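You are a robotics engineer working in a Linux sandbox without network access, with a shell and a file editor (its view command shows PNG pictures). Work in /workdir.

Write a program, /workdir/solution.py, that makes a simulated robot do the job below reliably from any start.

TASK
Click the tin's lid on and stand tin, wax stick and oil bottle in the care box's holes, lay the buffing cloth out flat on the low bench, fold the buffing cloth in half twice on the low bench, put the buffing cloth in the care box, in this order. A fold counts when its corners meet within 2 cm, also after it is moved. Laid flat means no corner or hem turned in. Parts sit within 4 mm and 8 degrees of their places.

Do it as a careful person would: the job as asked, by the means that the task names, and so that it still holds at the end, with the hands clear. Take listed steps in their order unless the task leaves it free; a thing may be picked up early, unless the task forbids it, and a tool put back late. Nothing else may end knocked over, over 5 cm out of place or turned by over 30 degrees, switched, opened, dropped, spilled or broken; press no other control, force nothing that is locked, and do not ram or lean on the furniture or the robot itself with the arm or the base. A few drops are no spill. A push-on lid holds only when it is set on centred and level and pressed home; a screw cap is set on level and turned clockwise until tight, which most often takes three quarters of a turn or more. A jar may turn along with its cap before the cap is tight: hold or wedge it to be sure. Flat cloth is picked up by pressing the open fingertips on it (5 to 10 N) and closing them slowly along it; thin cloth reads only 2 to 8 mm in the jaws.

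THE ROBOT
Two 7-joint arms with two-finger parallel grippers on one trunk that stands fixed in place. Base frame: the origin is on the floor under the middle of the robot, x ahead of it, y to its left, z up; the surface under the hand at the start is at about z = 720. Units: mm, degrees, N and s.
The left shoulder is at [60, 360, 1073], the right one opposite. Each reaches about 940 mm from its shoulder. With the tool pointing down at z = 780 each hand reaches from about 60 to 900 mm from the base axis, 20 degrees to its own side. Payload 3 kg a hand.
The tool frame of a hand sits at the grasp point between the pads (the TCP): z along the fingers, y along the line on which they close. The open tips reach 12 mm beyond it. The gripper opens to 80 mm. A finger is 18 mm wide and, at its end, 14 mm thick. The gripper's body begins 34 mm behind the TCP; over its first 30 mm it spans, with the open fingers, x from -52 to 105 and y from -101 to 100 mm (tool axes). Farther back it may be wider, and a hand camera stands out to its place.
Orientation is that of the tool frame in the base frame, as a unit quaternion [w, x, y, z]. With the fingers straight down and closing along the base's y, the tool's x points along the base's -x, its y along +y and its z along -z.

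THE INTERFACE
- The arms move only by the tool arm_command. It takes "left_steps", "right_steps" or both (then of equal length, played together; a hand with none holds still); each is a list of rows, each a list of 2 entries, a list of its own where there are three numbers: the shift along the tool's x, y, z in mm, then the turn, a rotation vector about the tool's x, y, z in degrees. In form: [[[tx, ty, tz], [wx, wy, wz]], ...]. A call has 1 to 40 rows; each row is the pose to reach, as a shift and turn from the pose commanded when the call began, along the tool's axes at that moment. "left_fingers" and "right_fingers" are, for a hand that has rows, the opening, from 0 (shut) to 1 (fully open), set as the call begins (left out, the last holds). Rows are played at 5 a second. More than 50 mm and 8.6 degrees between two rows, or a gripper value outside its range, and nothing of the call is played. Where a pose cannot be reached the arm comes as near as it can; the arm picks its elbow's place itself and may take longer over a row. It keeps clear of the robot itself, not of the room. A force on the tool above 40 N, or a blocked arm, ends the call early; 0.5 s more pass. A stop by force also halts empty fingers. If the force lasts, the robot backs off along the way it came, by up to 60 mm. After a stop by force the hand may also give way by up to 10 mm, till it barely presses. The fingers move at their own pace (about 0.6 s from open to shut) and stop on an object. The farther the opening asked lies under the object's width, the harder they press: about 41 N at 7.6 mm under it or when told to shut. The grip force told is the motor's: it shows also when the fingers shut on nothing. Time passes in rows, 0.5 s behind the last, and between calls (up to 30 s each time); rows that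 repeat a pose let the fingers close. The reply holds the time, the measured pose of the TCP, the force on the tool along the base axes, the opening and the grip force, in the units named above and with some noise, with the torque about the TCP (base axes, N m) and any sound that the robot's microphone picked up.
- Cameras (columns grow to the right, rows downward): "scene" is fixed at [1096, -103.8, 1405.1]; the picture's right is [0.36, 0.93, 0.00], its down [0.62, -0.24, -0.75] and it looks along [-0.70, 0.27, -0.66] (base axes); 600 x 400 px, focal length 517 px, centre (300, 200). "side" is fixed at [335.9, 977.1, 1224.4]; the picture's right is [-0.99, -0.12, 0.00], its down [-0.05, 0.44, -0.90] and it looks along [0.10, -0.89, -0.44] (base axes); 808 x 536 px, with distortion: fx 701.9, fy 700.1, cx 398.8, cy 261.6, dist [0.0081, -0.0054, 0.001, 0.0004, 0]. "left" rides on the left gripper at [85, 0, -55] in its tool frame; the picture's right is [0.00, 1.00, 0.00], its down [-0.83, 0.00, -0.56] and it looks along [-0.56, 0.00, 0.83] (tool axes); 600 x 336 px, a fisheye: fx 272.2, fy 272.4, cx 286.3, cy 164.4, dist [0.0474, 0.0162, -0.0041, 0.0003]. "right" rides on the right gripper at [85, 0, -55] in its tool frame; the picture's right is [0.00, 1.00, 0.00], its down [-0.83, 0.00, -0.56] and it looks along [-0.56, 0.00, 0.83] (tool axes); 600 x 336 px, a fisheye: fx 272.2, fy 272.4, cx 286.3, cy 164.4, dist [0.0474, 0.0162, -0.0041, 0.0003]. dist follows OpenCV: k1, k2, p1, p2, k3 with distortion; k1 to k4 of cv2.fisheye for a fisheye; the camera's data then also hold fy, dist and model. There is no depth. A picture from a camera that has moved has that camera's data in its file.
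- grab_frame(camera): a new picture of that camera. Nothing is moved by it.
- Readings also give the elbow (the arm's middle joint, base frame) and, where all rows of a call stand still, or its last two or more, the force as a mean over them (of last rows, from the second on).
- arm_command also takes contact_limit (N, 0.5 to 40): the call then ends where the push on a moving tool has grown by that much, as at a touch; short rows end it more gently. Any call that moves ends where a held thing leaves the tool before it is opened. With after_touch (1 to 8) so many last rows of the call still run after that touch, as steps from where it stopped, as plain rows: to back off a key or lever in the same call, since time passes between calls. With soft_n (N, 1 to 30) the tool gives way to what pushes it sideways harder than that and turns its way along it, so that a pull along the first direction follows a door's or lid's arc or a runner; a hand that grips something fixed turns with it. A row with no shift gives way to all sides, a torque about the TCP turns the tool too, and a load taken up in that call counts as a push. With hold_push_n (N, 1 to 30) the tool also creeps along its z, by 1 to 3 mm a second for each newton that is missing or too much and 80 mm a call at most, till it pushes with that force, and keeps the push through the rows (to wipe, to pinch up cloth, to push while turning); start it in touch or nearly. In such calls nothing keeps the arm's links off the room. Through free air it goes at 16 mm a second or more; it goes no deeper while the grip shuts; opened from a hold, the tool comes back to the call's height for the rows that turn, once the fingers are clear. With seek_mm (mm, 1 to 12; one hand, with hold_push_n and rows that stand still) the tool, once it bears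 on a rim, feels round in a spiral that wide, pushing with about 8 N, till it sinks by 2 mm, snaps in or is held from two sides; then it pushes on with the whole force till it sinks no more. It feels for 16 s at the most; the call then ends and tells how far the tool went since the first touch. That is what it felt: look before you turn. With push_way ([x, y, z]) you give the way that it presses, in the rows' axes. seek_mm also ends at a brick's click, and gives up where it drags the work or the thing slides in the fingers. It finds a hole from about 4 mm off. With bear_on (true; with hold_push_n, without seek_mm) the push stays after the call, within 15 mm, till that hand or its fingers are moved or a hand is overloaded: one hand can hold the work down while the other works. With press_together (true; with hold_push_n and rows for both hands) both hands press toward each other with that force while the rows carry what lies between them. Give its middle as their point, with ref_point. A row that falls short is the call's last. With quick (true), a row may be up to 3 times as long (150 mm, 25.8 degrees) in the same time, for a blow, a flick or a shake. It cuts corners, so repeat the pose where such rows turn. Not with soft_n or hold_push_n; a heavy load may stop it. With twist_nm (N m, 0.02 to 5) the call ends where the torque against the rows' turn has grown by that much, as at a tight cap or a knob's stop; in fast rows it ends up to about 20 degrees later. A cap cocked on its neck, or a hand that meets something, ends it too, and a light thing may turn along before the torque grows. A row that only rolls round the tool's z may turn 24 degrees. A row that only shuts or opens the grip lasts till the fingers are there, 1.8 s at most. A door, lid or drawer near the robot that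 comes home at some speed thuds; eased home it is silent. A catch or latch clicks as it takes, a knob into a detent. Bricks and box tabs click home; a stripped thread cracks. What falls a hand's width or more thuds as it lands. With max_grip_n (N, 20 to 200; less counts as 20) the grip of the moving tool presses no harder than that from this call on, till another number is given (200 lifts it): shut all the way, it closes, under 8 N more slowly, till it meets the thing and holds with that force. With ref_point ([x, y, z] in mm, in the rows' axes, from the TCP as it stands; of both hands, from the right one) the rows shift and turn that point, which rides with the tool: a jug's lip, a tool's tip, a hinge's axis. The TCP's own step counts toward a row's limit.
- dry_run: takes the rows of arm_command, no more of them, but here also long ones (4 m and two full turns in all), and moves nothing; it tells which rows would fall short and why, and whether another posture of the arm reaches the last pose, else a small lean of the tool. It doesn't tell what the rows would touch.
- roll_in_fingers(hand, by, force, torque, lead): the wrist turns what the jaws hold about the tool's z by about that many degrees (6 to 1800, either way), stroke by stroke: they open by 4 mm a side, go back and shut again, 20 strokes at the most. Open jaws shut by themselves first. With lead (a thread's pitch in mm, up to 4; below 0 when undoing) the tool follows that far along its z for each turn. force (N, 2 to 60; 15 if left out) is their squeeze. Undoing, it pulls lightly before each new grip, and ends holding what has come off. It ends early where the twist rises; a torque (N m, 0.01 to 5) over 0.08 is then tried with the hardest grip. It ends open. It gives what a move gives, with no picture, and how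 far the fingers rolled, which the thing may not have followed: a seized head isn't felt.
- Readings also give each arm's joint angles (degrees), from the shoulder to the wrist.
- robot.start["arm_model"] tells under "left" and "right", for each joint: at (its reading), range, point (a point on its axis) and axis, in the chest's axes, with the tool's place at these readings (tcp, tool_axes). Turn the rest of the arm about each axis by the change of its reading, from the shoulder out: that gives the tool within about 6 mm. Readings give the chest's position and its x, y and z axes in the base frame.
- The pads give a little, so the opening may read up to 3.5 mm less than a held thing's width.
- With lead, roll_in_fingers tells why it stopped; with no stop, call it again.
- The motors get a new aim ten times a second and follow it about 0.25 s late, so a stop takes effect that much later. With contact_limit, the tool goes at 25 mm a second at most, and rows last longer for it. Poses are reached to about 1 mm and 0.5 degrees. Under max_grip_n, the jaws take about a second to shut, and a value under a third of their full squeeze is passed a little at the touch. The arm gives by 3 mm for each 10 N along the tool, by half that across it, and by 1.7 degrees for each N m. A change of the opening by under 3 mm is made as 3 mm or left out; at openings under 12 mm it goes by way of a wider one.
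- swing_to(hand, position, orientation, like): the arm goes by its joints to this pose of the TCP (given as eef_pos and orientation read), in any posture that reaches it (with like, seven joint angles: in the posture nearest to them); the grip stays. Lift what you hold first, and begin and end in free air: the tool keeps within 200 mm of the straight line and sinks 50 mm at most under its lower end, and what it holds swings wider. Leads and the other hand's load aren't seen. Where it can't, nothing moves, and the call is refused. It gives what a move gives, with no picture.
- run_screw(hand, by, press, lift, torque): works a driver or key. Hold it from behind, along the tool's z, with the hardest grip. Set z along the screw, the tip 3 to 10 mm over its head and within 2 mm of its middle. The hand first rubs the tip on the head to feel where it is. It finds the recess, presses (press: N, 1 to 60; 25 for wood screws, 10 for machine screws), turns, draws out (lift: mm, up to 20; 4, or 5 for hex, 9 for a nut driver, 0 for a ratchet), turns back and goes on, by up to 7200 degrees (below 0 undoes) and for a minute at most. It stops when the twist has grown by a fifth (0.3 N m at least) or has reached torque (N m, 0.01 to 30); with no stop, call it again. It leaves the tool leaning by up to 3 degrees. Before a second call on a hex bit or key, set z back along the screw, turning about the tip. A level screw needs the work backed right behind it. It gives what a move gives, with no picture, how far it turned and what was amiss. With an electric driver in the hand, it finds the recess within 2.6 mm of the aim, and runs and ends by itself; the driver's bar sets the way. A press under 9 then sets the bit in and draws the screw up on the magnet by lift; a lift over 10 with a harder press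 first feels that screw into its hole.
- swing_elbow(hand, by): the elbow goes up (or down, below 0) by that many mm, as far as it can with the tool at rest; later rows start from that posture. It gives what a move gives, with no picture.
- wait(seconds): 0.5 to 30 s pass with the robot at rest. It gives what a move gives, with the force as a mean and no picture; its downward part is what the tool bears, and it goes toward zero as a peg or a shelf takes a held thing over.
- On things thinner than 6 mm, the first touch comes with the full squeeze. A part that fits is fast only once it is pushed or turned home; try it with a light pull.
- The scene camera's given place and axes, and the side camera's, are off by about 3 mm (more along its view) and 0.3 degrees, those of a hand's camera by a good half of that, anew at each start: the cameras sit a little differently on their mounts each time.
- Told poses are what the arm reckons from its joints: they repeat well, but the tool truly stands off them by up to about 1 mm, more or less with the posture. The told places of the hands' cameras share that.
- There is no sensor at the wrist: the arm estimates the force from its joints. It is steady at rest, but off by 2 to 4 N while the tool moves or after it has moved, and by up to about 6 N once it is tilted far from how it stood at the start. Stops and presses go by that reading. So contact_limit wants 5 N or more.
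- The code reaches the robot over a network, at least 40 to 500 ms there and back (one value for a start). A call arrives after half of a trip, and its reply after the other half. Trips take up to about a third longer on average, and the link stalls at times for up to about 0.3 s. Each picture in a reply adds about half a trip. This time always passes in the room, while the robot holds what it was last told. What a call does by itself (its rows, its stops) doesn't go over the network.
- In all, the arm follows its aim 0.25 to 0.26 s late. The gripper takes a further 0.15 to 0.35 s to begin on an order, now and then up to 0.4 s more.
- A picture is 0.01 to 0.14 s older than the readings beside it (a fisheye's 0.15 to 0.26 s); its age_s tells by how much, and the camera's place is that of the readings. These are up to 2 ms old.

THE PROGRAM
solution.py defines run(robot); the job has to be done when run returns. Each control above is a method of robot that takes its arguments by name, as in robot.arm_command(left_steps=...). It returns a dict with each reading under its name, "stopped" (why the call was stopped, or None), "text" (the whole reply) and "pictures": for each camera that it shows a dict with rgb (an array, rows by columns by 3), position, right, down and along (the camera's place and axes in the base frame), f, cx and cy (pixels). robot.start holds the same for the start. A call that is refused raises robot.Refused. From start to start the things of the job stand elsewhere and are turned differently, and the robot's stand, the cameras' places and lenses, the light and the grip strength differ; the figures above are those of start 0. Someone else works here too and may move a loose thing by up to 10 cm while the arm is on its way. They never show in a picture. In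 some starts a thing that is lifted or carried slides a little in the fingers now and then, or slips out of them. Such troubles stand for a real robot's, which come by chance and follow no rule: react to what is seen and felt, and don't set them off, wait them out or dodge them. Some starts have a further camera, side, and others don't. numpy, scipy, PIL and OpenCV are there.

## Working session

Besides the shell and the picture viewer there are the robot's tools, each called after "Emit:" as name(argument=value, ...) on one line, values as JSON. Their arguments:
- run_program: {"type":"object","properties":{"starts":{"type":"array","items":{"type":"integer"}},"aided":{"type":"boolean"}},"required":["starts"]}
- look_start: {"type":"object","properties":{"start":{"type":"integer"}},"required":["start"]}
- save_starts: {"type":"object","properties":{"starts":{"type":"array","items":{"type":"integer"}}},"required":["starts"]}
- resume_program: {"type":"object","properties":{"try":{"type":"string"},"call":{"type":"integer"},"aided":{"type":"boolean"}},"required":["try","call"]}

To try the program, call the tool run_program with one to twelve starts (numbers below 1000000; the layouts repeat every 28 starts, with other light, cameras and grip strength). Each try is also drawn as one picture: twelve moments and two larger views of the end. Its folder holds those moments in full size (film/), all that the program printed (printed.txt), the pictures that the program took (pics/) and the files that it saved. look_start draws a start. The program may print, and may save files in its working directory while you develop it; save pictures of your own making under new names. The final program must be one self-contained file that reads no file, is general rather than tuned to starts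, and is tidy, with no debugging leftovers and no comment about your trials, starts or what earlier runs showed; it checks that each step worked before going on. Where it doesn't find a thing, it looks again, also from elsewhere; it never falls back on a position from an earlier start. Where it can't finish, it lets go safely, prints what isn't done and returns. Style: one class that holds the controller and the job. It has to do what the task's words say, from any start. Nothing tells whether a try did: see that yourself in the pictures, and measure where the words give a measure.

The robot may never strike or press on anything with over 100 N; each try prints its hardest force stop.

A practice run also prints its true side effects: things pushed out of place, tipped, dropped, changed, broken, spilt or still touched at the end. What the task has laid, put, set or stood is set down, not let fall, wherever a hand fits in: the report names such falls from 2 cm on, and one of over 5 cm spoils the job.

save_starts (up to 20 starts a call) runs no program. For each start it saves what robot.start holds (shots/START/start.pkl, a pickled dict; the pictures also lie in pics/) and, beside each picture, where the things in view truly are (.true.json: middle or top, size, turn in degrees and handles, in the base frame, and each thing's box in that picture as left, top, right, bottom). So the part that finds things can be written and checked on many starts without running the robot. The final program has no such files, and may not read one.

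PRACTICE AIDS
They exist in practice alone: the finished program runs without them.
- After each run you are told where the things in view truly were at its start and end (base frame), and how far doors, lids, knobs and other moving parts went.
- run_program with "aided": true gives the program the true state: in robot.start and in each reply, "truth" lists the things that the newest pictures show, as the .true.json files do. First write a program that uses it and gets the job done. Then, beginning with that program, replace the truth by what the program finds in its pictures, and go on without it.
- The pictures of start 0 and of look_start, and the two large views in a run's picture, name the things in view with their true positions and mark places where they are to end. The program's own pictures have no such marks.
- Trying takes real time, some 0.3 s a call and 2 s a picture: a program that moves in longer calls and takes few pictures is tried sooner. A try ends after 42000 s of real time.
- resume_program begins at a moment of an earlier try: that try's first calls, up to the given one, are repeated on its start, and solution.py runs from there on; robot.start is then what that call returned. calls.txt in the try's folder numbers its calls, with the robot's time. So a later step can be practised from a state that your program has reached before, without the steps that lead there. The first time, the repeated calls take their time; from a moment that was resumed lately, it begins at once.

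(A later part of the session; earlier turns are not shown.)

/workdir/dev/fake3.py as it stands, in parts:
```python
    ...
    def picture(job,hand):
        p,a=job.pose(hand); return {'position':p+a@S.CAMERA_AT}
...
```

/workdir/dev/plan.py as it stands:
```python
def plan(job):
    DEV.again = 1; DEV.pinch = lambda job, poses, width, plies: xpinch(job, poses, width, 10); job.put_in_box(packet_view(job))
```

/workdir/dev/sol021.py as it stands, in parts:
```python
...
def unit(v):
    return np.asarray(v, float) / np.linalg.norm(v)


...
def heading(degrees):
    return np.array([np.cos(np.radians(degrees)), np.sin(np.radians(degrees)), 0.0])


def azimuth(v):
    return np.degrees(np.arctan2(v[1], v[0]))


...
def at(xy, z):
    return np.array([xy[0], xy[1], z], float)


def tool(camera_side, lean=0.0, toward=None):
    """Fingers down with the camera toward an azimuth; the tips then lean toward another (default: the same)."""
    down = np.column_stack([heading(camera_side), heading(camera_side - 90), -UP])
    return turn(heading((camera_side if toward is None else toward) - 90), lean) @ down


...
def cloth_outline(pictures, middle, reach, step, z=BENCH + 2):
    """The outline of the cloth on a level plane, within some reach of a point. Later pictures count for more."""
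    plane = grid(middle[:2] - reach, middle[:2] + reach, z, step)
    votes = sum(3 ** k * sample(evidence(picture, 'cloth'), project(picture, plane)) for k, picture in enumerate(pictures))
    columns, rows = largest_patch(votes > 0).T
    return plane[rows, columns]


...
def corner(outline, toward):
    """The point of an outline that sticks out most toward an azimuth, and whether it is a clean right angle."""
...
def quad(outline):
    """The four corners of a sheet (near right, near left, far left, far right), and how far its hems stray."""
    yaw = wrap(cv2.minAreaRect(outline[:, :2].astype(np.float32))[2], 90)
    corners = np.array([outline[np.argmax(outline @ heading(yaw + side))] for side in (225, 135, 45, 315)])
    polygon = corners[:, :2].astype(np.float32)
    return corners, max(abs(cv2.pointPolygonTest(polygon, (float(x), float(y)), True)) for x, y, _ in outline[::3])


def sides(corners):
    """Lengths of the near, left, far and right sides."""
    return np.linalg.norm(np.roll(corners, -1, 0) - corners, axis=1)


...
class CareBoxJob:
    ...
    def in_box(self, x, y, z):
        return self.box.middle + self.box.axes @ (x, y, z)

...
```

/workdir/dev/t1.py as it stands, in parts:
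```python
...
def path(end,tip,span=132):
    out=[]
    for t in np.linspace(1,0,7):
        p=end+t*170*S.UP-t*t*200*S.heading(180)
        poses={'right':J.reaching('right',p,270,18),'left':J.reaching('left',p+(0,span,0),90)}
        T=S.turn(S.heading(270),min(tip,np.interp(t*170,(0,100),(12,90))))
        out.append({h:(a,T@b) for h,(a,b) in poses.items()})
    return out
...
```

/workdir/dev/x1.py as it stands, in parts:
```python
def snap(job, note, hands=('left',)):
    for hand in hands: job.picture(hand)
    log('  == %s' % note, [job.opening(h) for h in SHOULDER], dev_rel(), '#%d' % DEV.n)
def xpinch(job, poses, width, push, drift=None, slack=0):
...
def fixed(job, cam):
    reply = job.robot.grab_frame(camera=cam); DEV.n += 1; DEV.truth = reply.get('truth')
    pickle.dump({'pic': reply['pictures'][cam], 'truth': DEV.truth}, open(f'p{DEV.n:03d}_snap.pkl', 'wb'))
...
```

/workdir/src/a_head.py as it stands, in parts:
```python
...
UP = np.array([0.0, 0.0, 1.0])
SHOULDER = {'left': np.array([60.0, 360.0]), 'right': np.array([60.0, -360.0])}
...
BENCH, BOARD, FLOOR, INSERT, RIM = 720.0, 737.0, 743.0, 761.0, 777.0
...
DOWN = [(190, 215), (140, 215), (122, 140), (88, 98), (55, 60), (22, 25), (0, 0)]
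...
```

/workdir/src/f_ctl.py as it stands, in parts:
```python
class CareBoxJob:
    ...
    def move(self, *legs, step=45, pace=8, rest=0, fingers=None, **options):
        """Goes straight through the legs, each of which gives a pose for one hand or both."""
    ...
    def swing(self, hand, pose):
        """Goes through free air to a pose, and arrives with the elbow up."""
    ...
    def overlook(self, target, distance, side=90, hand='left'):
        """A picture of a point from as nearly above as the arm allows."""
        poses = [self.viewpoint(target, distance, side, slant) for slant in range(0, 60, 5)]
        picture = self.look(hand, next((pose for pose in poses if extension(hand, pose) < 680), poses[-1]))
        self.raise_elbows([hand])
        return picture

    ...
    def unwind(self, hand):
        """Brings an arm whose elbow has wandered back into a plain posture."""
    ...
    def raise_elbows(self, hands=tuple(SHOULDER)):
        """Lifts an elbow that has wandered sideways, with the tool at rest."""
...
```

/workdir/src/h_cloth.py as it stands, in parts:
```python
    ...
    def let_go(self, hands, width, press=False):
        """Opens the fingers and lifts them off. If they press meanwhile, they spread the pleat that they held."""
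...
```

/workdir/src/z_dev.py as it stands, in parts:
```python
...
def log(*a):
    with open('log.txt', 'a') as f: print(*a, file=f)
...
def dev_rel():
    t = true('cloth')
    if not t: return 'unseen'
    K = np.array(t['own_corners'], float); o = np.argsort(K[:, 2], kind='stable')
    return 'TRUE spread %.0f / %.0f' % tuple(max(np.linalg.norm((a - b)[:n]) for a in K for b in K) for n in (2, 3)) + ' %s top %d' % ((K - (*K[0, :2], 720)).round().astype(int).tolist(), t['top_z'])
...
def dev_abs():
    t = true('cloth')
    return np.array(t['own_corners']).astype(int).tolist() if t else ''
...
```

```bash
cd /workdir && cat src/c_geom.py src/c_geom2.py src/d_see.py; cat dev/x1.py dev/xb.sh dev/xr.sh dev/c6.py dev/build.sh
```

```text
def unit(v):
    return np.asarray(v, float) / np.linalg.norm(v)


def turn(axis, degrees):
    return Rotation.from_rotvec(unit(axis) * degrees, degrees=True).as_matrix()


def heading(degrees):
    return np.array([np.cos(np.radians(degrees)), np.sin(np.radians(degrees)), 0.0])


def azimuth(v):
    return np.degrees(np.arctan2(v[1], v[0]))


def wrap(degrees, period=360):
    return (degrees + period / 2) % period - period / 2


def angle_between(a, b):
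    return np.degrees(Rotation.from_matrix(a.T @ b).magnitude())


def at(xy, z):
    return np.array([xy[0], xy[1], z], float)


def tool(camera_side, lean=0.0, toward=None):
    """Fingers down with the camera toward an azimuth; the tips then lean toward another (default: the same)."""
    down = np.column_stack([heading(camera_side), heading(camera_side - 90), -UP])
    return turn(heading((camera_side if toward is None else toward) - 90), lean) @ down


def project(picture, points):
    """Pixels (column, row) of points in a hand camera's fisheye picture."""
    axes = np.array([picture['right'], picture['down'], picture['along']], np.float32)
    c = (points - picture['position']).astype(np.float32) @ axes.T
    r = np.hypot(c[..., 0], c[..., 1]) + 1e-6
    t = np.arctan2(r, c[..., 2])
    k1, k2, k3, k4 = (float(k) for k in picture['dist'])
    t2 = t * t
    s = t * (1 + t2 * (k1 + t2 * (k2 + t2 * (k3 + t2 * k4)))) / r
    return np.stack([picture['cx'] + picture['f'] * c[..., 0] * s, picture['cy'] + picture['fy'] * c[..., 1] * s], -1)


def sample(image, pixels):
    return cv2.remap(image, pixels.astype(np.float32), None, cv2.INTER_LINEAR)


def grid(low, high, z, step):
    """Points of a level plane; rows run along x and columns along y."""
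    x, y = np.meshgrid(np.arange(low[0], high[0], step), np.arange(low[1], high[1], step), indexing='ij')
    return np.stack([x, y, np.full(x.shape, float(z))], -1)


def twist(hand, position, axes):
    """Splits a tool's turn into its lean (a rotation vector) and its camera's azimuth, unwound as the wrist needs."""
    normal = np.cross(-UP, axes[:, 2])
    lean = normal / max(np.linalg.norm(normal), 1e-9) * np.degrees(np.arccos(np.clip(-axes[2, 2], -1, 1)))
    side = azimuth(Rotation.from_rotvec(-lean, degrees=True).apply(axes[:, 0]))
    middle = wrist_middle(hand, position)
    return lean, middle + wrap(side - middle)


def wrist_middle(hand, position):
    """The camera's azimuth with the last joint in the middle of its range."""
    return azimuth(position[:2] - SHOULDER[hand]) + (135 if hand == 'left' else 225)


def extension(hand, pose):
    """How far the wrist stands from the shoulder; the arm works well from about 230 to 710 mm."""
    back = pose[0] - 207 * pose[1][:, 2] - at(SHOULDER[hand], 1073)
    along = back @ pose[1][:, 2]
    return np.hypot(along, np.linalg.norm(back - along * pose[1][:, 2]) - 88)


def at_ease(hand, pose):
    return 230 < extension(hand, pose) < 712 and abs(twist(hand, *pose)[1] - wrist_middle(hand, pose[0])) < 150


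def rows_needed(hand, start, end, step, pace):
    (lean0, side0), (lean1, side1) = twist(hand, *start), twist(hand, *end)
    degrees = np.linalg.norm(lean1 - lean0) + abs(side1 - side0)
    return max(1, int(np.ceil(max(np.linalg.norm(end[0] - start[0]) / step, degrees / pace))))


def between(hand, start, end, count):
    (lean0, side0), (lean1, side1) = twist(hand, *start), twist(hand, *end)
    return [(start[0] + t * (end[0] - start[0]),
             Rotation.from_rotvec(lean0 + t * (lean1 - lean0), degrees=True).as_matrix()
             @ tool(side0 + t * (side1 - side0))) for t in np.arange(1, count + 1) / count]


def raised(pose, by):
    return pose[0] + by * UP, pose[1]


def hand_gap(pose, opening, points):
    """The least distance between some points and the hand, which is taken as a few boxes."""
    half = opening / 2
    boxes = np.array([[(-23, 0, -100), (23, 101, -34)], [(-52, 0, -84), (-22, 17, -44)],
                      [(72, 0, -85), (112, 22, -47)], [(-55, 0, -280), (55, 55, -100)],
                      [(-9, half, -12), (9, half + 14, 12)], [(-11, half, -34), (11, half + 27, -12)]])
    local = (points - pose[0]) @ pose[1]
    local[:, 1] = abs(local[:, 1])
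    beyond = np.maximum(np.maximum(boxes[:, :1] - local, local - boxes[:, 1:]), 0)
    return np.linalg.norm(beyond, axis=2).min()


def tint(rgb):
    """log(red / green) and log(blue / green) of each pixel."""
    logs = np.log(cv2.GaussianBlur(rgb.astype(np.float32), (0, 0), 0.6) + 6)
    return logs[..., [0, 2]] - logs[..., 1:2]


def bench_tint(picture):
    """The tint of the bench's wood in this camera: the commonest warm one among the light pixels on the bench."""
    pixels = project(picture, grid((350, -300), (900, 700), BENCH, 8))
    tints, light = sample(tint(picture['rgb']), pixels), sample(picture['rgb'], pixels).mean(2)
    seen = (light > 0) & (pixels[..., 1] < 220)
    tints = tints[seen & (light >= np.median(light[seen]))]
    warm = tints[tints[:, 0] - tints[:, 1] >= np.median(tints[:, 0] - tints[:, 1])]
    return np.median(warm, 0)


def prepare(picture, white, pose, opening, load=None):
    """The picture with its tints, and with a mask of the pixels that the hand and its load do not cover."""
    clear = np.zeros(picture['rgb'].shape[:2], np.float32)
    clear[2:-25, 2:-2] = 1
    covers = [[(x, side * (opening / 2 + y), z) for x in (-10, 10)
               for y, z in ((0, 12), (13, 12), (0, -8), (28, -22), (28, -34), (12, -34))] for side in (-1, 1)]
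    for points in covers + ([outside(load.name, load)] if load else []):
        hull = cv2.convexHull(project(picture, np.array(points) @ pose[1].T + pose[0]).round().astype(np.int32))
        cv2.fillConvexPoly(clear, hull, 0)
        cv2.polylines(clear, [hull], True, 0, 13)
    return dict(picture, clear=clear, tint=tint(picture['rgb']) - white)


def evidence(picture, colour):
    """From -1 (no) to 1 (yes) for each pixel: has it this colour? Greys are common, so they count for less."""
    if colour not in picture:
        u, v = picture['tint'][..., 0], picture['tint'][..., 1]
        if colour in ('grey', 'mirror'):
            doubt = np.clip(-0.5 * (u + 0.025), -0.012, 0.012) if colour == 'grey' else 0
            margin = np.minimum(0.24 - np.hypot(u + 0.07, v - 0.07), doubt)
        else:
            hue, tolerance, least = COLOURS[colour]
            saturation = np.hypot(u, v)
            off = np.abs(wrap(np.degrees(np.arctan2(v, u)) - hue))
            margin = np.minimum(saturation - least, np.radians(tolerance - off) * saturation)
        picture[colour] = (np.clip(margin / 0.04, -1, 1) * picture['clear']).astype(np.float32)
    return picture[colour]


@lru_cache(maxsize=None)
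def surface(name, step):
    """Points on a thing, about its middle, with their normals (as long as their areas) and colours."""
    points, normals, colours = [], [], []
    r0, z0 = 0, 0
    for r1, z1, colour in PROFILES[name]:
        rings = int(np.ceil(np.hypot(r1 - r0, z1 - z0) / step))
        for t in (np.arange(rings) + 0.5) / rings:
            r, z = r0 + t * (r1 - r0), z0 + t * (z1 - z0)
            count = 4 * int(np.ceil(r * 1.8 / step))
            for k in np.arange(count) + 0.5:
                if name == 'stick':
                    side, along = divmod(4 * k / count, 1)
                    out = heading(90 * side)
                    point, girth = r * (out + (2 * along - 1) * heading(90 * side + 90)), 8 * r
                else:
                    out = heading(360 * k / count)
                    point, girth = r * out, 2 * np.pi * r
                points.append(point + (z - height(name) / 2) * UP)
                normals.append(((z1 - z0) * out + (r0 - r1) * UP) * girth / count / rings)
                colours.append(colour)
        r0, z0 = r1, z1
    return np.array(points, np.float32), np.array(normals, np.float32), np.array(colours)


def height(name):
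    return PROFILES[name][-1][1]


def radius(name):
    return PROFILES[name][0][0]


def outside(name, pose, step=4):
    return surface(name, step)[0] @ pose.axes.T + pose.middle


def tilt(pose):
    return np.degrees(np.arccos(np.clip(pose.axes[2, 2], -1, 1)))


def terrain(box, points):
    """Height of the bench, the board or the box under these points."""
    x, y = np.moveaxis((points - box.middle) @ box.axes, -1, 0)[:2]
    z = np.where((abs(x) < 135) & (abs(y - 50) < 220), BOARD, BENCH)
    z = np.where((abs(x) < 120) & (abs(y) < 157.5), RIM, z)
    z = np.where((abs(x) < 112) & (abs(y + 37) < 112.5), FLOOR, z)
    z = np.where((abs(x) < 112) & (abs(y - 116) < 33.5), INSERT, z)
    for hole_x, hole_y, half in HOLES.values():
        z = np.where(np.hypot(x - hole_x, y - hole_y) < half + 5, FLOOR, z)
    return z


def squat(name):
    return height(name) < 2 * radius(name)


def matcher(name, pictures, step, others=None, box=None, above=0):
    """A function that rates many poses of a thing at once: their scores, and those of a perfect match.
    What other things cover, or what is not above a height, does not count. With a box given, a pose must rest."""
    points, normals, colours = surface(name, step)
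    kinds, kind = np.unique(colours, return_inverse=True)
    views = []
    for picture in pictures:
        covered = np.zeros_like(picture['clear'])
        for other, pose in (others or {}).items():
            hull = cv2.convexHull(project(picture, outside(other, pose)).round().astype(np.int32))
            cv2.fillConvexPoly(covered, hull, 1)
            cv2.polylines(covered, [hull], True, 1, 3)
        images = [np.minimum(evidence(picture, k), 1 - 1.2 * covered) if box else evidence(picture, k) * (1 - covered)
                  for k in kinds]
        stack = np.vstack([cv2.GaussianBlur(image, (0, 0), 0.3 + 0.3 * step) for image in images])
        views.append((picture, stack, picture['clear'] * (1 - covered)))

    def rate(middles, axes):
        axes = axes.astype(np.float32).transpose(0, 2, 1)
        where, facing = points @ axes + middles[:, None].astype(np.float32), normals @ axes
        facing *= where[..., 2:] > above
        score, best = 0, 0
        for picture, stack, clear in views:
            rows, columns = clear.shape
            sight = picture['position'].astype(np.float32) - where
            distance = np.linalg.norm(picture['position'] - middles, axis=1, keepdims=True)
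            area = np.maximum(np.einsum('ijk,ijk->ij', facing, sight), 0) * picture['f'] ** 2 / distance ** 3
            pixels = np.clip(project(picture, where), 0, (columns - 1, rows - 1)).astype(np.float32)
            best += (area * sample(clear, pixels)).sum(1)
            pixels[..., 1] += rows * kind
            score += (area * sample(stack, pixels)).sum(1)
        if box:
            gaps = np.sort(where[:, ::3, 2] - terrain(box, where[:, ::3]), axis=1)
            score -= 0.02 * best * (np.clip(gaps[:, 0] - 5, 0, 20) + np.clip(-gaps[:, gaps.shape[1] // 12] - 4, 0, 20))
        return score, best
    return rate


def climb(rate, middle, axes, spread, rounds=14, count=50):
    """The best pose nearby; spread gives the mm along and the degrees about x, y and z that are searched."""
    random = np.random.default_rng(0)
    mean, covariance = np.zeros(6), np.eye(6)
    for _ in range(rounds):
        tries = random.multivariate_normal(mean, covariance, count)
        steps = tries * spread
        turns = Rotation.from_rotvec(steps[:, 3:], degrees=True).as_matrix()
        good = tries[np.argsort(-rate(middle + steps[:, :3], turns @ axes)[0])[:count // 5]]
        covariance = 0.4 * covariance + 0.6 * (good - mean).T @ (good - mean) / len(good)
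        mean = good.mean(0)
    mean = mean * spread
    middle, axes = middle + mean[:3], Rotation.from_rotvec(mean[3:], degrees=True).as_matrix() @ axes
    score, best = (value[0] for value in rate(middle[None], axes[None]))
    return SimpleNamespace(middle=middle, axes=axes, score=score, match=score / max(best, 100))


def search(name, pictures, box, others):
    """Finds a thing, standing, leaning or lying, in pictures taken from two places or more."""
    plane = grid(box.middle - (230, 230, 0), box.middle + (400, 650, 0), BOARD + 15, 3)
    peaks = []
    for colour in TELLTALES[name]:
        for picture in pictures[:2]:
            heat = np.maximum(sample(evidence(picture, colour), project(picture, plane)), 0)
            heat = cv2.GaussianBlur(heat, (0, 0), 3)
            spots = np.argwhere((heat == cv2.dilate(heat, np.ones((13, 13)))) & (heat > 0.15))
            peaks += [plane[i, j] for i, j in sorted(spots, key=lambda s: -heat[s[0], s[1]])[:10]]
    random = np.random.default_rng(0)
    rough, rate = matcher(name, pictures, 8, others, box), matcher(name, pictures, 4, others, box)
    found = []
    for lean in (0, 30, 90, 180) if squat(name) else (0, 90):
        guesses = []
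        for peak in peaks:
            axes = Rotation.from_euler('ZY', [(a, lean) for a in random.uniform(0, 360, 150)], degrees=True).as_matrix()
            middles = peak + random.normal(0, 0.12 * height(name) + 6, (150, 3))
            middles[:, 2] = terrain(box, middles) + (radius(name) if lean == 90 else height(name) / 2)
            score = rough(middles, axes)[0]
            guesses.append((score.max(), middles[score.argmax()], axes[score.argmax()]))
        for _, middle, axes in sorted(guesses, key=lambda guess: -guess[0])[:3]:
            pose = climb(rate, middle, axes, (6, 6, 4, 12, 12, 20) if lean % 180 else (6, 6, 4, 0, 0, 20))
            if lean == 0 or (tilt(pose) > 15 if squat(name) else 50 < tilt(pose) < 130):
                found.append((pose.score * (1.15 if lean == 0 else 1), pose))
    return max(found, key=lambda entry: entry[0], default=(0, None))[1]


def shades(picture):
    """Two images: one is high on the wood round the holes and low in them, one is high on the tops of the walls."""
    return np.moveaxis(picture['rgb'].astype(np.float32) @ np.array([[1, 0], [0, 0], [-0.7, 1]], np.float32), -1, 0)


def spot_box(picture):
    """The box's rough pose, by the thin light lines that the tops of its walls make; None if it is not to be seen."""
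    plane = grid((50, -700), (1050, 600), RIM, 2.5)
    pixels = project(picture, plane)
    view = np.log(sample(shades(picture)[1], pixels) + 10)
    lines = np.tanh(4 * cv2.morphologyEx(view, cv2.MORPH_TOPHAT, np.ones((7, 7)))) * sample(picture['clear'], pixels)
    lines -= cv2.GaussianBlur(lines, (0, 0), 6)
    patch = grid((-200, -200), (200, 200), 0, 2.5)
    best = 0.12, None
    for yaw in range(-42, 43, 2):
        axes = turn(UP, yaw)
        x, y, _ = np.moveaxis(patch @ axes, -1, 0)
        walls = (abs(x) < 120) & (abs(y) < 157.5) & ((abs(x) > 112) | (abs(y) > 149.5) | (abs(y - 78.7) < 4))
        likeness = cv2.matchTemplate(lines, walls.astype(np.float32) / walls.sum().item(), cv2.TM_CCORR)
        i, j = np.unravel_index(likeness.argmax(), likeness.shape)
        if likeness[i, j] > best[0]:
            best = likeness[i, j], SimpleNamespace(middle=at(plane[i, j] + 200, 0), axes=axes)
< truncated lines 320-520 >
...eft=19, right=18, short=35, z=26, far=540, opening=44, sweep=50, drift=1, apex=(160, 139), low=22):
    log('  == efold', W, face, 'short', short, 'z', z, 'far', far, 'opening', opening, 'sweep', sweep, 'apex', apex, 'right', right)
    corners = first_view(job)
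    offs = take_end(job, corners, W, face, N, drift, roll, left, right)
    span, along = held(job); x0, y = job.aim['right'][0][:2]
    far = min(far, x0 + 315)
    high = np.interp(far - x0, (150, 191, 240, 266, 298, 320), (240, 200, 145, 110, 60, 20))
    job.move(job.line(at((x0, y), BENCH + 12 + high), span), job.line(at((far - 175, y), BENCH + 12 + 125), span), step=20, rest=1)
    log('  == lifted', dev_rel())
    end = corner(cloth_outline([job.picture('left')], at((far, corners[2][1]), BENCH + 2), 110, 1), 45).point
    other = corner(cloth_outline([job.picture('right')], at((far, corners[3][1]), BENCH + 8), 110, 1, BENCH + 8), 315).point
    log('  == ends', other.round(), end.round(), np.array(true('cloth')['own_corners']).astype(int).tolist())
    def leg(before, above): return job.line(at(end + (-before, offs['left'] - span, 0), BENCH + 12 + above), span)
    job.move(leg(*apex), leg(95, 80), leg(short + 20, z + 9), leg(short, z - 12), step=18, rest=1)
    snap(job, 'over', SHOULDER)
    place = job.aim['right'][0] + (short - 150, 0, 0)
    job.stay(SHOULDER, 3, opening); snap(job, 'opened')
    if sweep:
        job.move(leg(short - 8, low - 12), leg(short - sweep, low - 12), step=10); snap(job, 'swept')
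        job.stay(SHOULDER, 4, hold_push_n=5)
    job.move(job.lifted(SHOULDER, 70), step=20)
    snap(job, 'released', SHOULDER)
    return xsee(job, place, span)
def obox(job, corners, W=44, face=-4, N=8, roll=6, left=20, right=18, z=24, opening=44, how='lift', xe=62):
    log('  == obox', W, face, N, roll, left, right, z, opening, how)
    job.move({'left': job.reaching('left', at(corners[2], 950), 90), 'right': (at((430, job.bench[1] - 20), 1020), tool(260))})
    across = unit(corners[1] - corners[0] + corners[2] - corners[3]); back = -np.cross(across, UP)
    hems = {'right': (across, back, [corners[3]]), 'left': (-across, back, [corners[2]])}
    job.move({h: raised(job.hem_pose(h, hem, 25, 20, BENCH, 4), 108) for h, hem in hems.items()}, rest=2, fingers=dict.fromkeys(hems, 60))
    job.raise_elbows()
    for h, (inward, onward, ends) in hems.items():
        ends[0] = corner(cloth_outline([job.picture(h)], ends[0], 75, 1, BENCH + 6), azimuth(-onward - inward)).point
    log('  == ends', hems['right'][2][0].round(), hems['left'][2][0].round(), np.array(true('cloth')['own_corners']).astype(int).tolist())
    poses = {h: job.hem_pose(h, hem, W / 2 + face, {'left': left, 'right': right}[h], BENCH + 20, 4) for h, hem in hems.items()}
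    poses = {h: (p, turn(np.cross(back, UP), roll) @ a) for h, (p, a) in poses.items()}
    xpinch(job, poses, W, N, back)
    snap(job, 'grip', SHOULDER)
    span, along = held(job)
    end, yaw = job.in_box(xe, -42 - span / 2, FLOOR + z), azimuth(job.box.axes[:, 0])
    first = [job.line(at(job.aim['right'][0] + (x, 0, 0), zz), span, along) for x, zz in ((-40, 830), (-80, 1025))]
    first.append(job.line(at(end - STEEP[0, 1] * heading(yaw), 1025), span, yaw + 90))
    job.lay(end, yaw, STEEP * (140 / 150, 0.9), span, yaw + 90, first)
    snap(job, 'laid', SHOULDER)
    job.stay(SHOULDER, 3, opening); snap(job, 'opened')
    job.move(job.lifted(SHOULDER, 70), step=20)
    snap(job, 'released', SHOULDER)
    job.move(job.lifted(SHOULDER, 70)); job.move({'left': (at((500, job.bench[1] + 450), 1050), tool(110))}); job.unwind('right')
    middle = job.in_box(0, -39, FLOOR + 4)
    corners, stray = quad(cloth_outline([job.overlook(middle - 30 * heading(270), 327, 270, 'right')], middle, 320, 1, middle[2]))
    log('  == boxed', sides(corners).round(), 'stray %.0f' % stray, dev_rel(), '#%d' % DEV.n)
def gfold(job, W=34, face=-4, N=8, roll=4, left=19, right=18, short=35, z=26, far=540, opening=44, irons=(), dy=0, hands=('left', 'right'), tilt=0):
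    log('  == gfold', W, face, 'short', short, 'z', z, 'opening', opening, 'left', left, 'right', right, hands, 'tilt', tilt)
    corners = first_view(job)
    hems = {h: hem for h, hem in job.side_hems(corners[:2]).items() if h in hands}; job.look_at_hems(hems, 2); onward = hems['left'][1]
    poses = {h: job.hem_pose(h, hem, W / 2 + face, {'left': left, 'right': right}[h], BENCH + 16, 2) for h, hem in hems.items()}
    poses = {h: (p, turn(np.cross(onward, UP), roll) @ a) for h, (p, a) in poses.items()}
    xpinch(job, poses, W, N, onward); snap(job, 'grip', ())
    off = job.aim['left'][0][1] - hems['left'][2][0][1]
    if len(hands) > 1: span = held(job)[0]; line = lambda p: job.line(p - (0, span, 0), span)
    else: line = lambda p: {'left': job.reaching('left', p, 90)}
    x0, y = job.aim['left'][0][:2]
    far = min(far, x0 + 315)
    high = np.interp(far - x0, (150, 191, 240, 266, 298, 320), (240, 200, 145, 110, 60, 20))
    job.move(line(at((x0, y), BENCH + 12 + high)), line(at((far - 175, y), BENCH + 12 + 125)), step=20, rest=1)
    end = corner(cloth_outline([job.picture('left')], at((far, corners[2][1]), BENCH + 2), 110, 1), 45).point
    log('  == end', end.round(), np.array(true('cloth')['own_corners']).astype(int).tolist())
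    def leg(before, above, lean=0):
        return {h: (p, turn((0, 1, 0), lean) @ a) for h, (p, a) in line(at(end + (-before, off + dy, 0), BENCH + 12 + above)).items()}
    job.move(leg(160, 139), leg(95, 80), leg(short + 20, z + 9, tilt), leg(short, z - 12, tilt), step=18, rest=1)
    snap(job, 'over', hands)
    job.stay(hands, 3, opening); snap(job, 'opened', hands)
    job.move(job.lifted(hands, 50), step=20); snap(job, 'lifted', hands)
    for path in irons:
        job.move(leg(path[0][0], 45), rest=1, fingers=dict.fromkeys(hands, 0))
        job.move(*(leg(*p) for p in path), step=8)
        job.stay(hands, 5, hold_push_n=6); snap(job, 'pressed', ())
        job.move(job.lifted(hands, 60), step=20, rest=1, fingers=dict.fromkeys(hands, 0)); snap(job, 'ironed', hands)
    if len(hands) > 1: job.withdraw_right()
    middle = at(end - (87, 87, 0), BENCH + 4)
    corners, stray = quad(cloth_outline([job.overlook(middle - 30 * heading(90), 327)], middle, 320, 1, middle[2]))
    log('  == folded 175', sides(corners).round(), 'stray %.0f' % stray, dev_rel(), '#%d' % DEV.n)
    return corners
def pinches(job, cases, inset=75):
    corners = first_view(job); end = corners[1]
    for W, face, roll, drift, N in cases:
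        job.move({'left': (at(end + (15, -60, 0), BENCH + 130), tool(90))}, rest=2, fingers={'left': 70})
        outline = cloth_outline([job.picture('left')], end + (20, -60, 0), 110, 1)
        end = corner(outline, 135).point
        near = outline[(abs(outline[:, 1] - end[1] + inset) < 12) & (outline[:, 0] < end[0] + 40)]
        edge = at(near.mean(0), BENCH + 16)
        pose = edge + (W / 2 + face, 0, 0), turn((0, -1, 0), roll) @ tool(90)
        xpinch(job, {'left': pose}, W, N, drift * heading(0) if drift else None)
        job.move(job.lifted(['left'], 30), rest=1)
        snap(job, 'grip %s %s %s %s %s edge %s' % (W, face, roll, drift, N, edge[:2].round()))
        job.move(job.lifted(['left'], -44), step=15); job.let_go(['left'], 50)
def filmed(job, poses, width, plies):
    if plies == 2: return job.pinch(poses, width)
    job.press_on(poses, width); snap(job, 'pressed z %.1f' % job.pose('left')[0][2])
    for o in (width - 8, width - 16, width - 24):
        job.attempt(job.stay, poses, 2, o, hold_push_n=8); snap(job, 'step z %.1f' % job.pose('left')[0][2])
    if job.stay(poses, 2, 0, hold_push_n=8): job.stay(poses, 2, 0, hold_push_n=8)
    snap(job, 'shut z %.1f' % job.pose('left')[0][2])
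    job.move(job.lifted(poses, 18), step=9, fingers=dict.fromkeys(poses, 0))
def cycles(job, n):
    corners = job.fold_again(first_view(job))
    for k in range(n):
        corners = job.put_in_box(corners); DEV.again = 1
def packet_view(job):
    middle = at((610, 215), BENCH + 4)
    return quad(cloth_outline([job.overlook(middle - (0, 30, 0), 327)], middle, 320, 1, middle[2]))[0]
def KK(): return np.array(true('cloth')['own_corners'], float)
def tp(job, variants, land=None):
    end, inward, along = np.array([700., 295, 726]), heading(180), heading(270)
    for W, face, roll, N, hold in variants:
        job.move(job.leading(at(end + 65 * along + 8 * inward, BENCH + 135), inward, 0), rest=2, fingers={'left': 70})
        job.raise_elbows(['left'])
        outline = cloth_outline([job.picture('left')], end + 60 * along, 120, 1, BENCH + 6); K0 = KK()
        end = corner(outline, 45).point
        beside, inside = ((outline - end) @ np.array([along, inward]).T).T
        edge = inside[(abs(beside - hold) < 14) & (inside < 25)].min()
        point = at(end + hold * along + (edge + face + W / 2) * inward, BENCH + 8)
        log('  == variant', W, face, roll, N, hold, end.round(), 'edge %.0f' % edge, dev_abs())
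        xpinch(job, job.leading(point, inward, -roll), W, N)
        job.move(job.leading(point + 20 * inward + 30 * UP, inward, 0), job.leading(point + 85 * inward + 75 * UP, inward, 0), step=20, rest=1); snap(job, 'big')
        if KK()[:, 2].min() > 728: break
        job.move(job.leading(point + 20 * inward + 30 * UP, inward, 0), job.leading(point + 4 * UP + DEV.back * inward, inward, 0), step=15)
        job.let_go(['left'], 60)
    else: return snap(job, 'gave up')
    way, goal = job.box.axes[:, 0], job.in_box(84 - face - W / 2, -40, FLOOR + 14)
    start = point + 130 * inward
    job.move(job.leading(start + 170 * UP, way, 0), job.leading(at(start, 1020), way, 0), job.leading(at(goal - 215 * way, 1020), way, 0), step=35, rest=2)
    job.raise_elbows(['left']); snap(job, 'hanging')
    land(job, goal, way, W)
    job.move(job.lifted(['left'], 70), step=20); snap(job, 'released')
    middle = job.in_box(0, -40, FLOOR + 4)
    corners, stray = quad(cloth_outline([job.overlook(middle - (0, 30, 0), 327)], middle, 320, 1, middle[2]))
    log('  == boxed', sides(corners).round(), 'stray %.0f' % stray, dev_rel(), dev_abs())
def land1(job, goal, way, W):
    job.move(*(job.leading(goal + above * UP - before * way, way, 0) for above, before in ((180, 215), (130, 215), (115, 130), (80, 80), (45, 25), (25, -8), (0, 0))), step=20, rest=1)
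    snap(job, 'laid'); job.stay(['left'], 2, W); snap(job, 'opened')
def centre(job, variants):
    for W, az, N, off in variants:
        corners = packet_view(job) if not getattr(DEV, 'c', None) else DEV.c[0]
        point = at(corners.mean(0) + off, BENCH + 20)
        log('  == variant', W, az, N, off, sides(corners).round(), dev_rel())
        pose = point, tool(az)
        xpinch(job, {'left': pose}, W, N)
        job.move({'left': raised(pose, 150)}, {'left': (point + (-60, -60, 150), pose[1])}, {'left': raised(pose, 150)}, step=30, rest=2); snap(job, 'hanging'); fixed(job, 'scene')
        job.move({'left': raised(pose, 60)}, step=20, rest=1); snap(job, 'half')
        job.move({'left': raised(pose, 4)}, step=12); job.stay(['left'], 4, hold_push_n=N); snap(job, 'laid')
        job.attempt(job.stay, ['left'], 3, W + 2, hold_push_n=N); snap(job, 'opened')
        job.move(job.lifted(['left'], 70), step=20)
    log('  == end', sides(packet_view(job)).round(), dev_rel())
def land2(job, goal, way, W):
    job.move(*(job.leading(goal + above * UP - before * way, way, 0) for above, before in ((190, 215), (140, 215), (122, 140), (88, 98), (55, 60), (22, 25), (0, 0))), step=20, rest=1)
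    snap(job, 'laid'); job.stay(['left'], 2, W); snap(job, 'opened')
DEV.back = 12
def land3(job, goal, way, W):
    def go(*legs, **k): job.move(*(job.leading(job.in_box(x, -40, z), way, 0) for x, z in legs), **k)
    go((-170, 930), (-170, 880), (-70, 868), (20, 845), (122, 838), step=25, rest=1); snap(job, 'beyond')
    go((114, 786), step=15, rest=1); snap(job, 'laid'); job.stay(['left'], 2, 44); snap(job, 'opened')
    go((114, 850), (40, 850), step=25, rest=1, fingers={'left': 44}); snap(job, 'hung')
    pose = job.in_box(45, -40, FLOOR + 18), tool(azimuth(way) + 180)
    job.press_on({'left': pose}, 60)
    job.move({'left': (job.aim['left'][0] - 88 * way, job.aim['left'][1])}, step=12, rest=1, hold_push_n=6); snap(job, 'dragged')
    job.move(job.lifted(['left'], 15), step=15)
#!/bin/bash
# xb.sh 'python body of plan(job)'
cd /workdir; printf 'def plan(job):\n    %s\n' "$1" > dev/plan.py; dev/build.sh dev/known.py dev/x1.py dev/plan.py
#!/bin/bash
cd /workdir; for d in $(ls -d runs/* | tail -${1:-1}); do echo $d; grep -E -A${2:-0} "  == |FATAL|ERROR" $d/log.txt | grep -v '^--' | sed -e 's/TRUE spread//' -e 's/  == //' | cut -c1-150; done

def run(robot):
    import os, re, random
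    m = re.search(r'start(\d+)', os.getcwd()); v = int(m.group(1)) if m else int(os.environ.get('V', 0))
    k = STARTS.index(v) if v in STARTS else v
    DEV.k = k - 5; DEV.spread = 36; DEV.j = k * 5
    def vary():
        DEV.k += 5; j = DEV.k
        DEV.w2 = (52, 58)[j % 2]; DEV.slow = j // 2 % 2; DEV.path1 = ('taut', 'steep')[(j // 4 + j) % 2]; DEV.leave1 = ('flat', 'sweep')[j % 3 == 2]
        DEV.leave2 = ('sweep', 'none', 'flat')[j % 3]
        log('  == variant', {k: x for k, x in vars(DEV).items() if k in ('w2', 'slow', 'path1', 'leave1', 'leave2')})
    def spine():
        DEV.j += 1; j = DEV.j
        DEV.w3, DEV.drift = ((36, 0), (30, 1), (28, 0), (40, 1))[j % 4]
        was = DEV.leave2
        DEV.leave2 = ('sweep', 'none', 'flat')[j % 3]; DEV.leave3 = ('flat', 'none')[j % 3 == 1]
        log('  == spine after', was, 'w3', DEV.w3, 'drift', DEV.drift, 'leave', DEV.leave2, DEV.leave3)
    def practise(corners):
        for _ in range(int(os.environ.get('REPS', 3))):
            enough(); spine()
            corners = job.lay_quartered(*job.take_spine(corners))
        spine(); log('  == to box')
        return corners
    def enough():
        if time.time() - DEV.t > LIMIT: raise TimeoutError('time')
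    DEV.enough, DEV.vary, DEV.practise = enough, vary, practise
    job = CareBoxJob(robot)
    try:
        job.take_stock()
        if not os.environ.get('NORIGID'):
            job.persist(job.close_tin)
            for name in HOLES: job.persist(job.stow, name)
    except Exception as e:
        log('FATAL', traceback.format_exc()[-500:])
        job.load = None; job.attempt(job.recover)
    DEV.cloth = 1
    try:
        for _ in range(int(os.environ.get('ROUNDS', 9))):
            job.pack_cloth(); log('  == boxed')
            job.park('right')
    except TimeoutError:
        log('FATAL time')
    except Exception as e:
        log('FATAL', traceback.format_exc()[-600:])
    job.free_hands()
STARTS = [196, 198, 200, 202, 204, 205, 207, 209, 213, 216, 218, 222]
LIMIT = 8400
#!/bin/bash
# usage: build.sh main.py   (dev build)
cd /workdir; cat src/[a-y]_*.py src/z_dev.py "$@" > solution.py; python -m py_compile solution.py
```

```bash
cd /workdir && sed -n 1,48p dev/x1.py | cut -c1-260; cat dev/xv.py; grep -E "==|ERROR" runs/046*/log.txt | cut -c1-200
```

```text
def snap(job, note, hands=('left',)):
    for hand in hands: job.picture(hand)
    log('  == %s' % note, [job.opening(h) for h in SHOULDER], dev_rel(), '#%d' % DEV.n)
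def xpinch(job, poses, width, push, drift=None, slack=0):
    job.move({h: raised(p, 42) for h, p in poses.items()}, {h: raised(p, 2) for h, p in poses.items()}, step=30, fingers=dict.fromkeys(poses, width))
    job.stay(poses, 6, hold_push_n=push)
    for opening in () if drift is None else (*np.arange(width - 9, 12.5, -9), 0):
        job.attempt(job.move, {h: (at(point + drift * (width - opening) / 2, job.aim[h][0][2]), axes) for h, (point, axes) in poses.items()},
                 rest=1, fingers=dict.fromkeys(poses, float(opening)), hold_push_n=push)
    if slack:
        job.stay(poses, 2, slack, hold_push_n=push); snap(job, 'half shut')
        job.move(job.lifted(poses, 3 + push * .3), rest=1); job.stay(poses, 3, 0)
    elif job.stay(poses, 2, 0, hold_push_n=push): job.stay(poses, 2, 0, hold_push_n=push)
    job.move(job.lifted(poses, 18), step=9, fingers=dict.fromkeys(poses, 0))
def held(job):
    tips = {h: p + 6 * a[:, 2] for h, (p, a) in job.aim.items()}
    return np.linalg.norm(tips['left'] - tips['right']), azimuth(tips['left'] - tips['right'])
def sweep(job, way, h):
    job.stay(SHOULDER, 2, 24)
    job.move(*({hand: (p + far * heading(way) + high * UP, a) for hand, (p, a) in job.aim.items()} for far, high in ((10, 10), (12 + h, 12))), step=8)
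    job.move(job.lifted(SHOULDER, 60), step=20)
def xlay(job, hang, h, steep=1.06):
    span, along = held(job)
    job.move(*[job.line(at(job.aim['right'][0], z), span, along) for z in (830, 945)], step=35, rest=3)
    snap(job, 'hanging')
    end = np.array([np.clip(job.farthest(890) - 175, 440, 520), job.free_edge() + INSET, BENCH + 25])
    job.lay(end, 180, STEEP * (1, steep) * hang / 150, span)
    snap(job, 'laid')
    return end, span
def xsee(job, end, span):
    job.withdraw_right()
    middle = at(end + (68, span / 2, 0), BENCH + 4)
    corners, stray = quad(cloth_outline([job.overlook(middle - 30 * heading(90), 327)], middle, 320, 1, middle[2]))
    log('  == folded 175', sides(corners).round(), 'stray %.0f' % stray, dev_rel(), '#%d' % DEV.n)
    return corners
def spread():
    K = np.array(true('cloth')['own_corners'], float)
    return max(np.linalg.norm(a - b) for a in K for b in K)
def fold2(job, W=80, N=8, along=2, left=17, right=9, slack=0, steep=1.06):
    log('  == fold2', W, N, along, left, right, slack, steep)
    middle = at(job.aim['left'][0] + (0, 85, 0), BENCH + 3)
    corners = quad(cloth_outline([job.picture('left')], middle, 320, 1, middle[2]))[0]
    hems = job.side_hems(corners); job.look_at_hems(hems, 2)
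    xpinch(job, {h: job.hem_pose(h, hem, along, {'left': left, 'right': right}[h], BENCH + 16, 2) for h, hem in hems.items()}, W, N, slack=slack)
    snap(job, 'grip', SHOULDER)
    end, span = xlay(job, 175 - W / 2, W / 2, steep)
    sweep(job, 180, W / 2)
import sys,glob; sys.path.insert(0,'/workdir/dev')
from show import *
d=sorted(glob.glob('runs/*'))[-int(sys.argv[1])]
fs=[f for f in sorted(glob.glob(d+'/p*.pkl')) if any(k in f for k in sys.argv[2].split(','))]
ims=[]
for f in fs:
    o=raw(f); ims.append((255*(o/255.)**0.75).astype('uint8'))
mont(ims,'dev/m.png',3,float(sys.argv[3]) if len(sys.argv)>3 else 0.8)
  == grip 4 5.8 TRUE spread 15 / 15 [[0, 0, 5], [-11, -10, 7], [-9, -10, 1], [-3, 0, 4]] top 806
  == hanging TRUE spread 36 / 49 [[0, 0, 140], [-20, -1, 162], [10, -21, 129], [8, -1, 134]] top 1049
  == over TRUE spread 68 / 68 [[0, 0, 26], [14, -7, 28], [-16, -66, 26], [1, -3, 25]] top 786
  == folded 175.0 [178. 173. 152. 178.] stray 12 TRUE spread 69 / 69 [[0, 0, 26], [14, -7, 28], [-15, -67, 26], [2, -3, 24]] top 782
  == spread 1.4
```

```bash
cd /workdir && cat >> dev/x1.py <<'EOF'
def lead(tips, way, pitch, side):
    axes = tool(side, pitch, azimuth(-way))
    return {'left': (tips - 12 * axes[:, 2], axes)}
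def flipbox(job, corners, hold=87, W=48, roll=3, N=10, path=DOWN, lean=0, xe=64, flip=True):
    job.swing('right', (at(SHOULDER['right'] + (300, -330), 1100), tool(180)))
    job.unwind('left')
    inward = unit(corners[1] - corners[0] + corners[2] - corners[3])
    side = azimuth(inward) + (90 if flip else -90); along = -heading(side); end = corners[0 if flip else 3]
    job.move({'left': (at(end, 900), tool(side))})
    job.move(lead(at(end + 65 * along + 8 * inward, BENCH + 135), inward, 0, side), rest=2, fingers={'left': 70})
    job.raise_elbows(['left'])
    outline = cloth_outline([job.picture('left')], end + 60 * along, 120, 1, BENCH + 6)
    end = corner(outline, azimuth(-inward - along)).point
    beside, inside = ((outline - end) @ np.array([along, inward]).T).T
    edge = inside[(abs(beside - hold) < 14) & (inside < 25)]
    point = at(end + hold * along + (edge.min() - 4 + W / 2) * inward, BENCH + 8)
    xpinch(job, lead(point, inward, -roll, side), W, N)
    job.move(lead(point + 50 * inward + 50 * UP, inward, 0, side), step=20, rest=1); snap(job, 'grip')
    start = point + 130 * inward
    way, goal = job.box.axes[:, 0], job.in_box(xe, -40 + (hold - 87), FLOOR + 14)
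    s2 = azimuth(way) + 90
    job.move(lead(start + 170 * UP, inward, 0, side), lead(at(start, 1020), inward, 0, side), lead(at(goal - path[0][1] * way, 1020), way, lean, s2), step=35, rest=2)
    job.raise_elbows(['left']); snap(job, 'hanging'); fixed(job, 'scene')
    legs = [lead(goal + above * UP - before * way, way, lean * (above > 30), s2) for above, before in path]
    job.move(*legs[:3], step=20, rest=1); snap(job, 'comb'); fixed(job, 'scene')
    job.move(*legs[3:], step=20, rest=1); snap(job, 'laid')
    job.let_go(['left'], 36)
    middle = job.in_box(0, -40, FLOOR + 4)
    corners, stray = quad(cloth_outline([job.overlook(middle - (0, 30, 0), 327)], middle, 320, 1, middle[2]))
    log('  == boxed', sides(corners).round(), 'stray %.0f' % stray, dev_rel(), dev_abs())
EOF
grep -n "def fixed" -A6 dev/x1.py | cut -c1-220; dev/xb.sh 'flipbox(job, packet_view(job))'
```

```text
69:def fixed(job, cam):
70-    reply = job.robot.grab_frame(camera=cam); DEV.n += 1; DEV.truth = reply.get('truth')
71-    pickle.dump({'pic': reply['pictures'][cam], 'truth': DEV.truth}, open(f'p{DEV.n:03d}_snap.pkl', 'wb'))
72-def umbrella(job, W=48, N=8, inset=9):
73-    middle = at(job.aim['left'][0] + (0, 85, 0), BENCH + 3)
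74-    corners = quad(cloth_outline([job.picture('left')], middle, 320, 1, middle[2]))[0]
75-    hem = job.side_hems(corners)['right']
```

Emit:
resume_program(try="039_start213", call=222, aided=true)

```text
start 213: the program ran to its end; ended at 403 s after 26 calls; force stops 0; side effects: none; picture: runs/047_start213/film.png
truly, at the start (base frame, mm): polish tin middle [407.0, 68.0, 754.0], turned -90.0 degrees; wax stick middle [545.0, 38.0, 768.0], turned -82.0 degrees; oil bottle middle [600.0, 38.0, 783.0], turned -90.0 degrees; polish lid middle [488.0, 38.0, 743.0], turned -90.0 degrees; buffing cloth middle [485.0, 270.0, 738.0], its own corners [[451.0, 365.0, 721.0], [489.0, 250.0, 721.0], [615.0, 134.0, 721.0], [400.0, 308.0, 721.0]], 27% lying open; low bench top [633.0, 240.0, 720.0], turned -90.0 degrees; care box top [500.0, -219.0, 743.0], turned -90.0 degrees; care box middle [500.0, -180.0, 757.0], turned -90.0 degrees; care kit board middle [500.0, -130.0, 735.0], turned -90.0 degrees; folded orange t-shirt middle [520.0, 711.0, 749.0], turned -89.0 degrees; folded orange t-shirt middle [526.0, 703.0, 729.0], turned -91.0 degrees
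truly, at the end (base frame, mm): polish tin middle [434.0, -64.0, 760.0], turned 159.0 degrees; wax stick middle [510.0, -64.0, 774.0], turned -90.0 degrees; oil bottle middle [572.0, -64.0, 789.0], turned -90.0 degrees; polish lid middle [434.0, -64.0, 775.0], turned -106.0 degrees; buffing cloth middle [519.0, -223.0, 750.0], its own corners [[443.0, -321.0, 744.0], [453.0, -295.0, 744.0], [426.0, -297.0, 745.0], [440.0, -318.0, 744.0]], 26% lying open; low bench top [633.0, 240.0, 720.0], turned -90.0 degrees; care box top [500.0, -220.0, 743.0], turned -90.0 degrees; care box middle [500.0, -181.0, 757.0], turned -90.0 degrees; care kit board middle [500.0, -130.0, 735.0], turned -90.0 degrees
truly, parts that move: first castor wheel turns from 0 (shut) to 360 (open) degrees: -0 at the start, -0 to -0 on the way, -0 at the end
```

```bash
cd /workdir && dev/xr.sh 1 && python dev/xv.py 1 flipbox,snap,overlook 0.62
```

```text
runs/047_start213
grip [6.8, 24.1]  16 / 16 [[0, 0, 5], [-11, -11, 7], [-10, -10, 1], [-4, 0, 3]] top 806 #13
hanging [3.2, 24.1]  37 / 42 [[0, 0, 147], [30, -6, 161], [-1, 15, 141], [-2, 7, 144]] top 1049 #16
comb [3.2, 24.1]  28 / 30 [[0, 0, 34], [3, 28, 44], [-14, 21, 26], [-5, 2, 34]] top 907 #19
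laid [3.6, 24.1]  29 / 29 [[0, 0, 24], [10, 26, 24], [-16, 24, 25], [-3, 2, 24]] top 787 #22
boxed [166. 177. 180. 174.] stray 13  29 / 29 [[0, 0, 24], [10, 26, 24], [-17, 24, 25], [-3, 3, 24]] top 772 [[443, -321, 744], [453, -295, 744], [426
```

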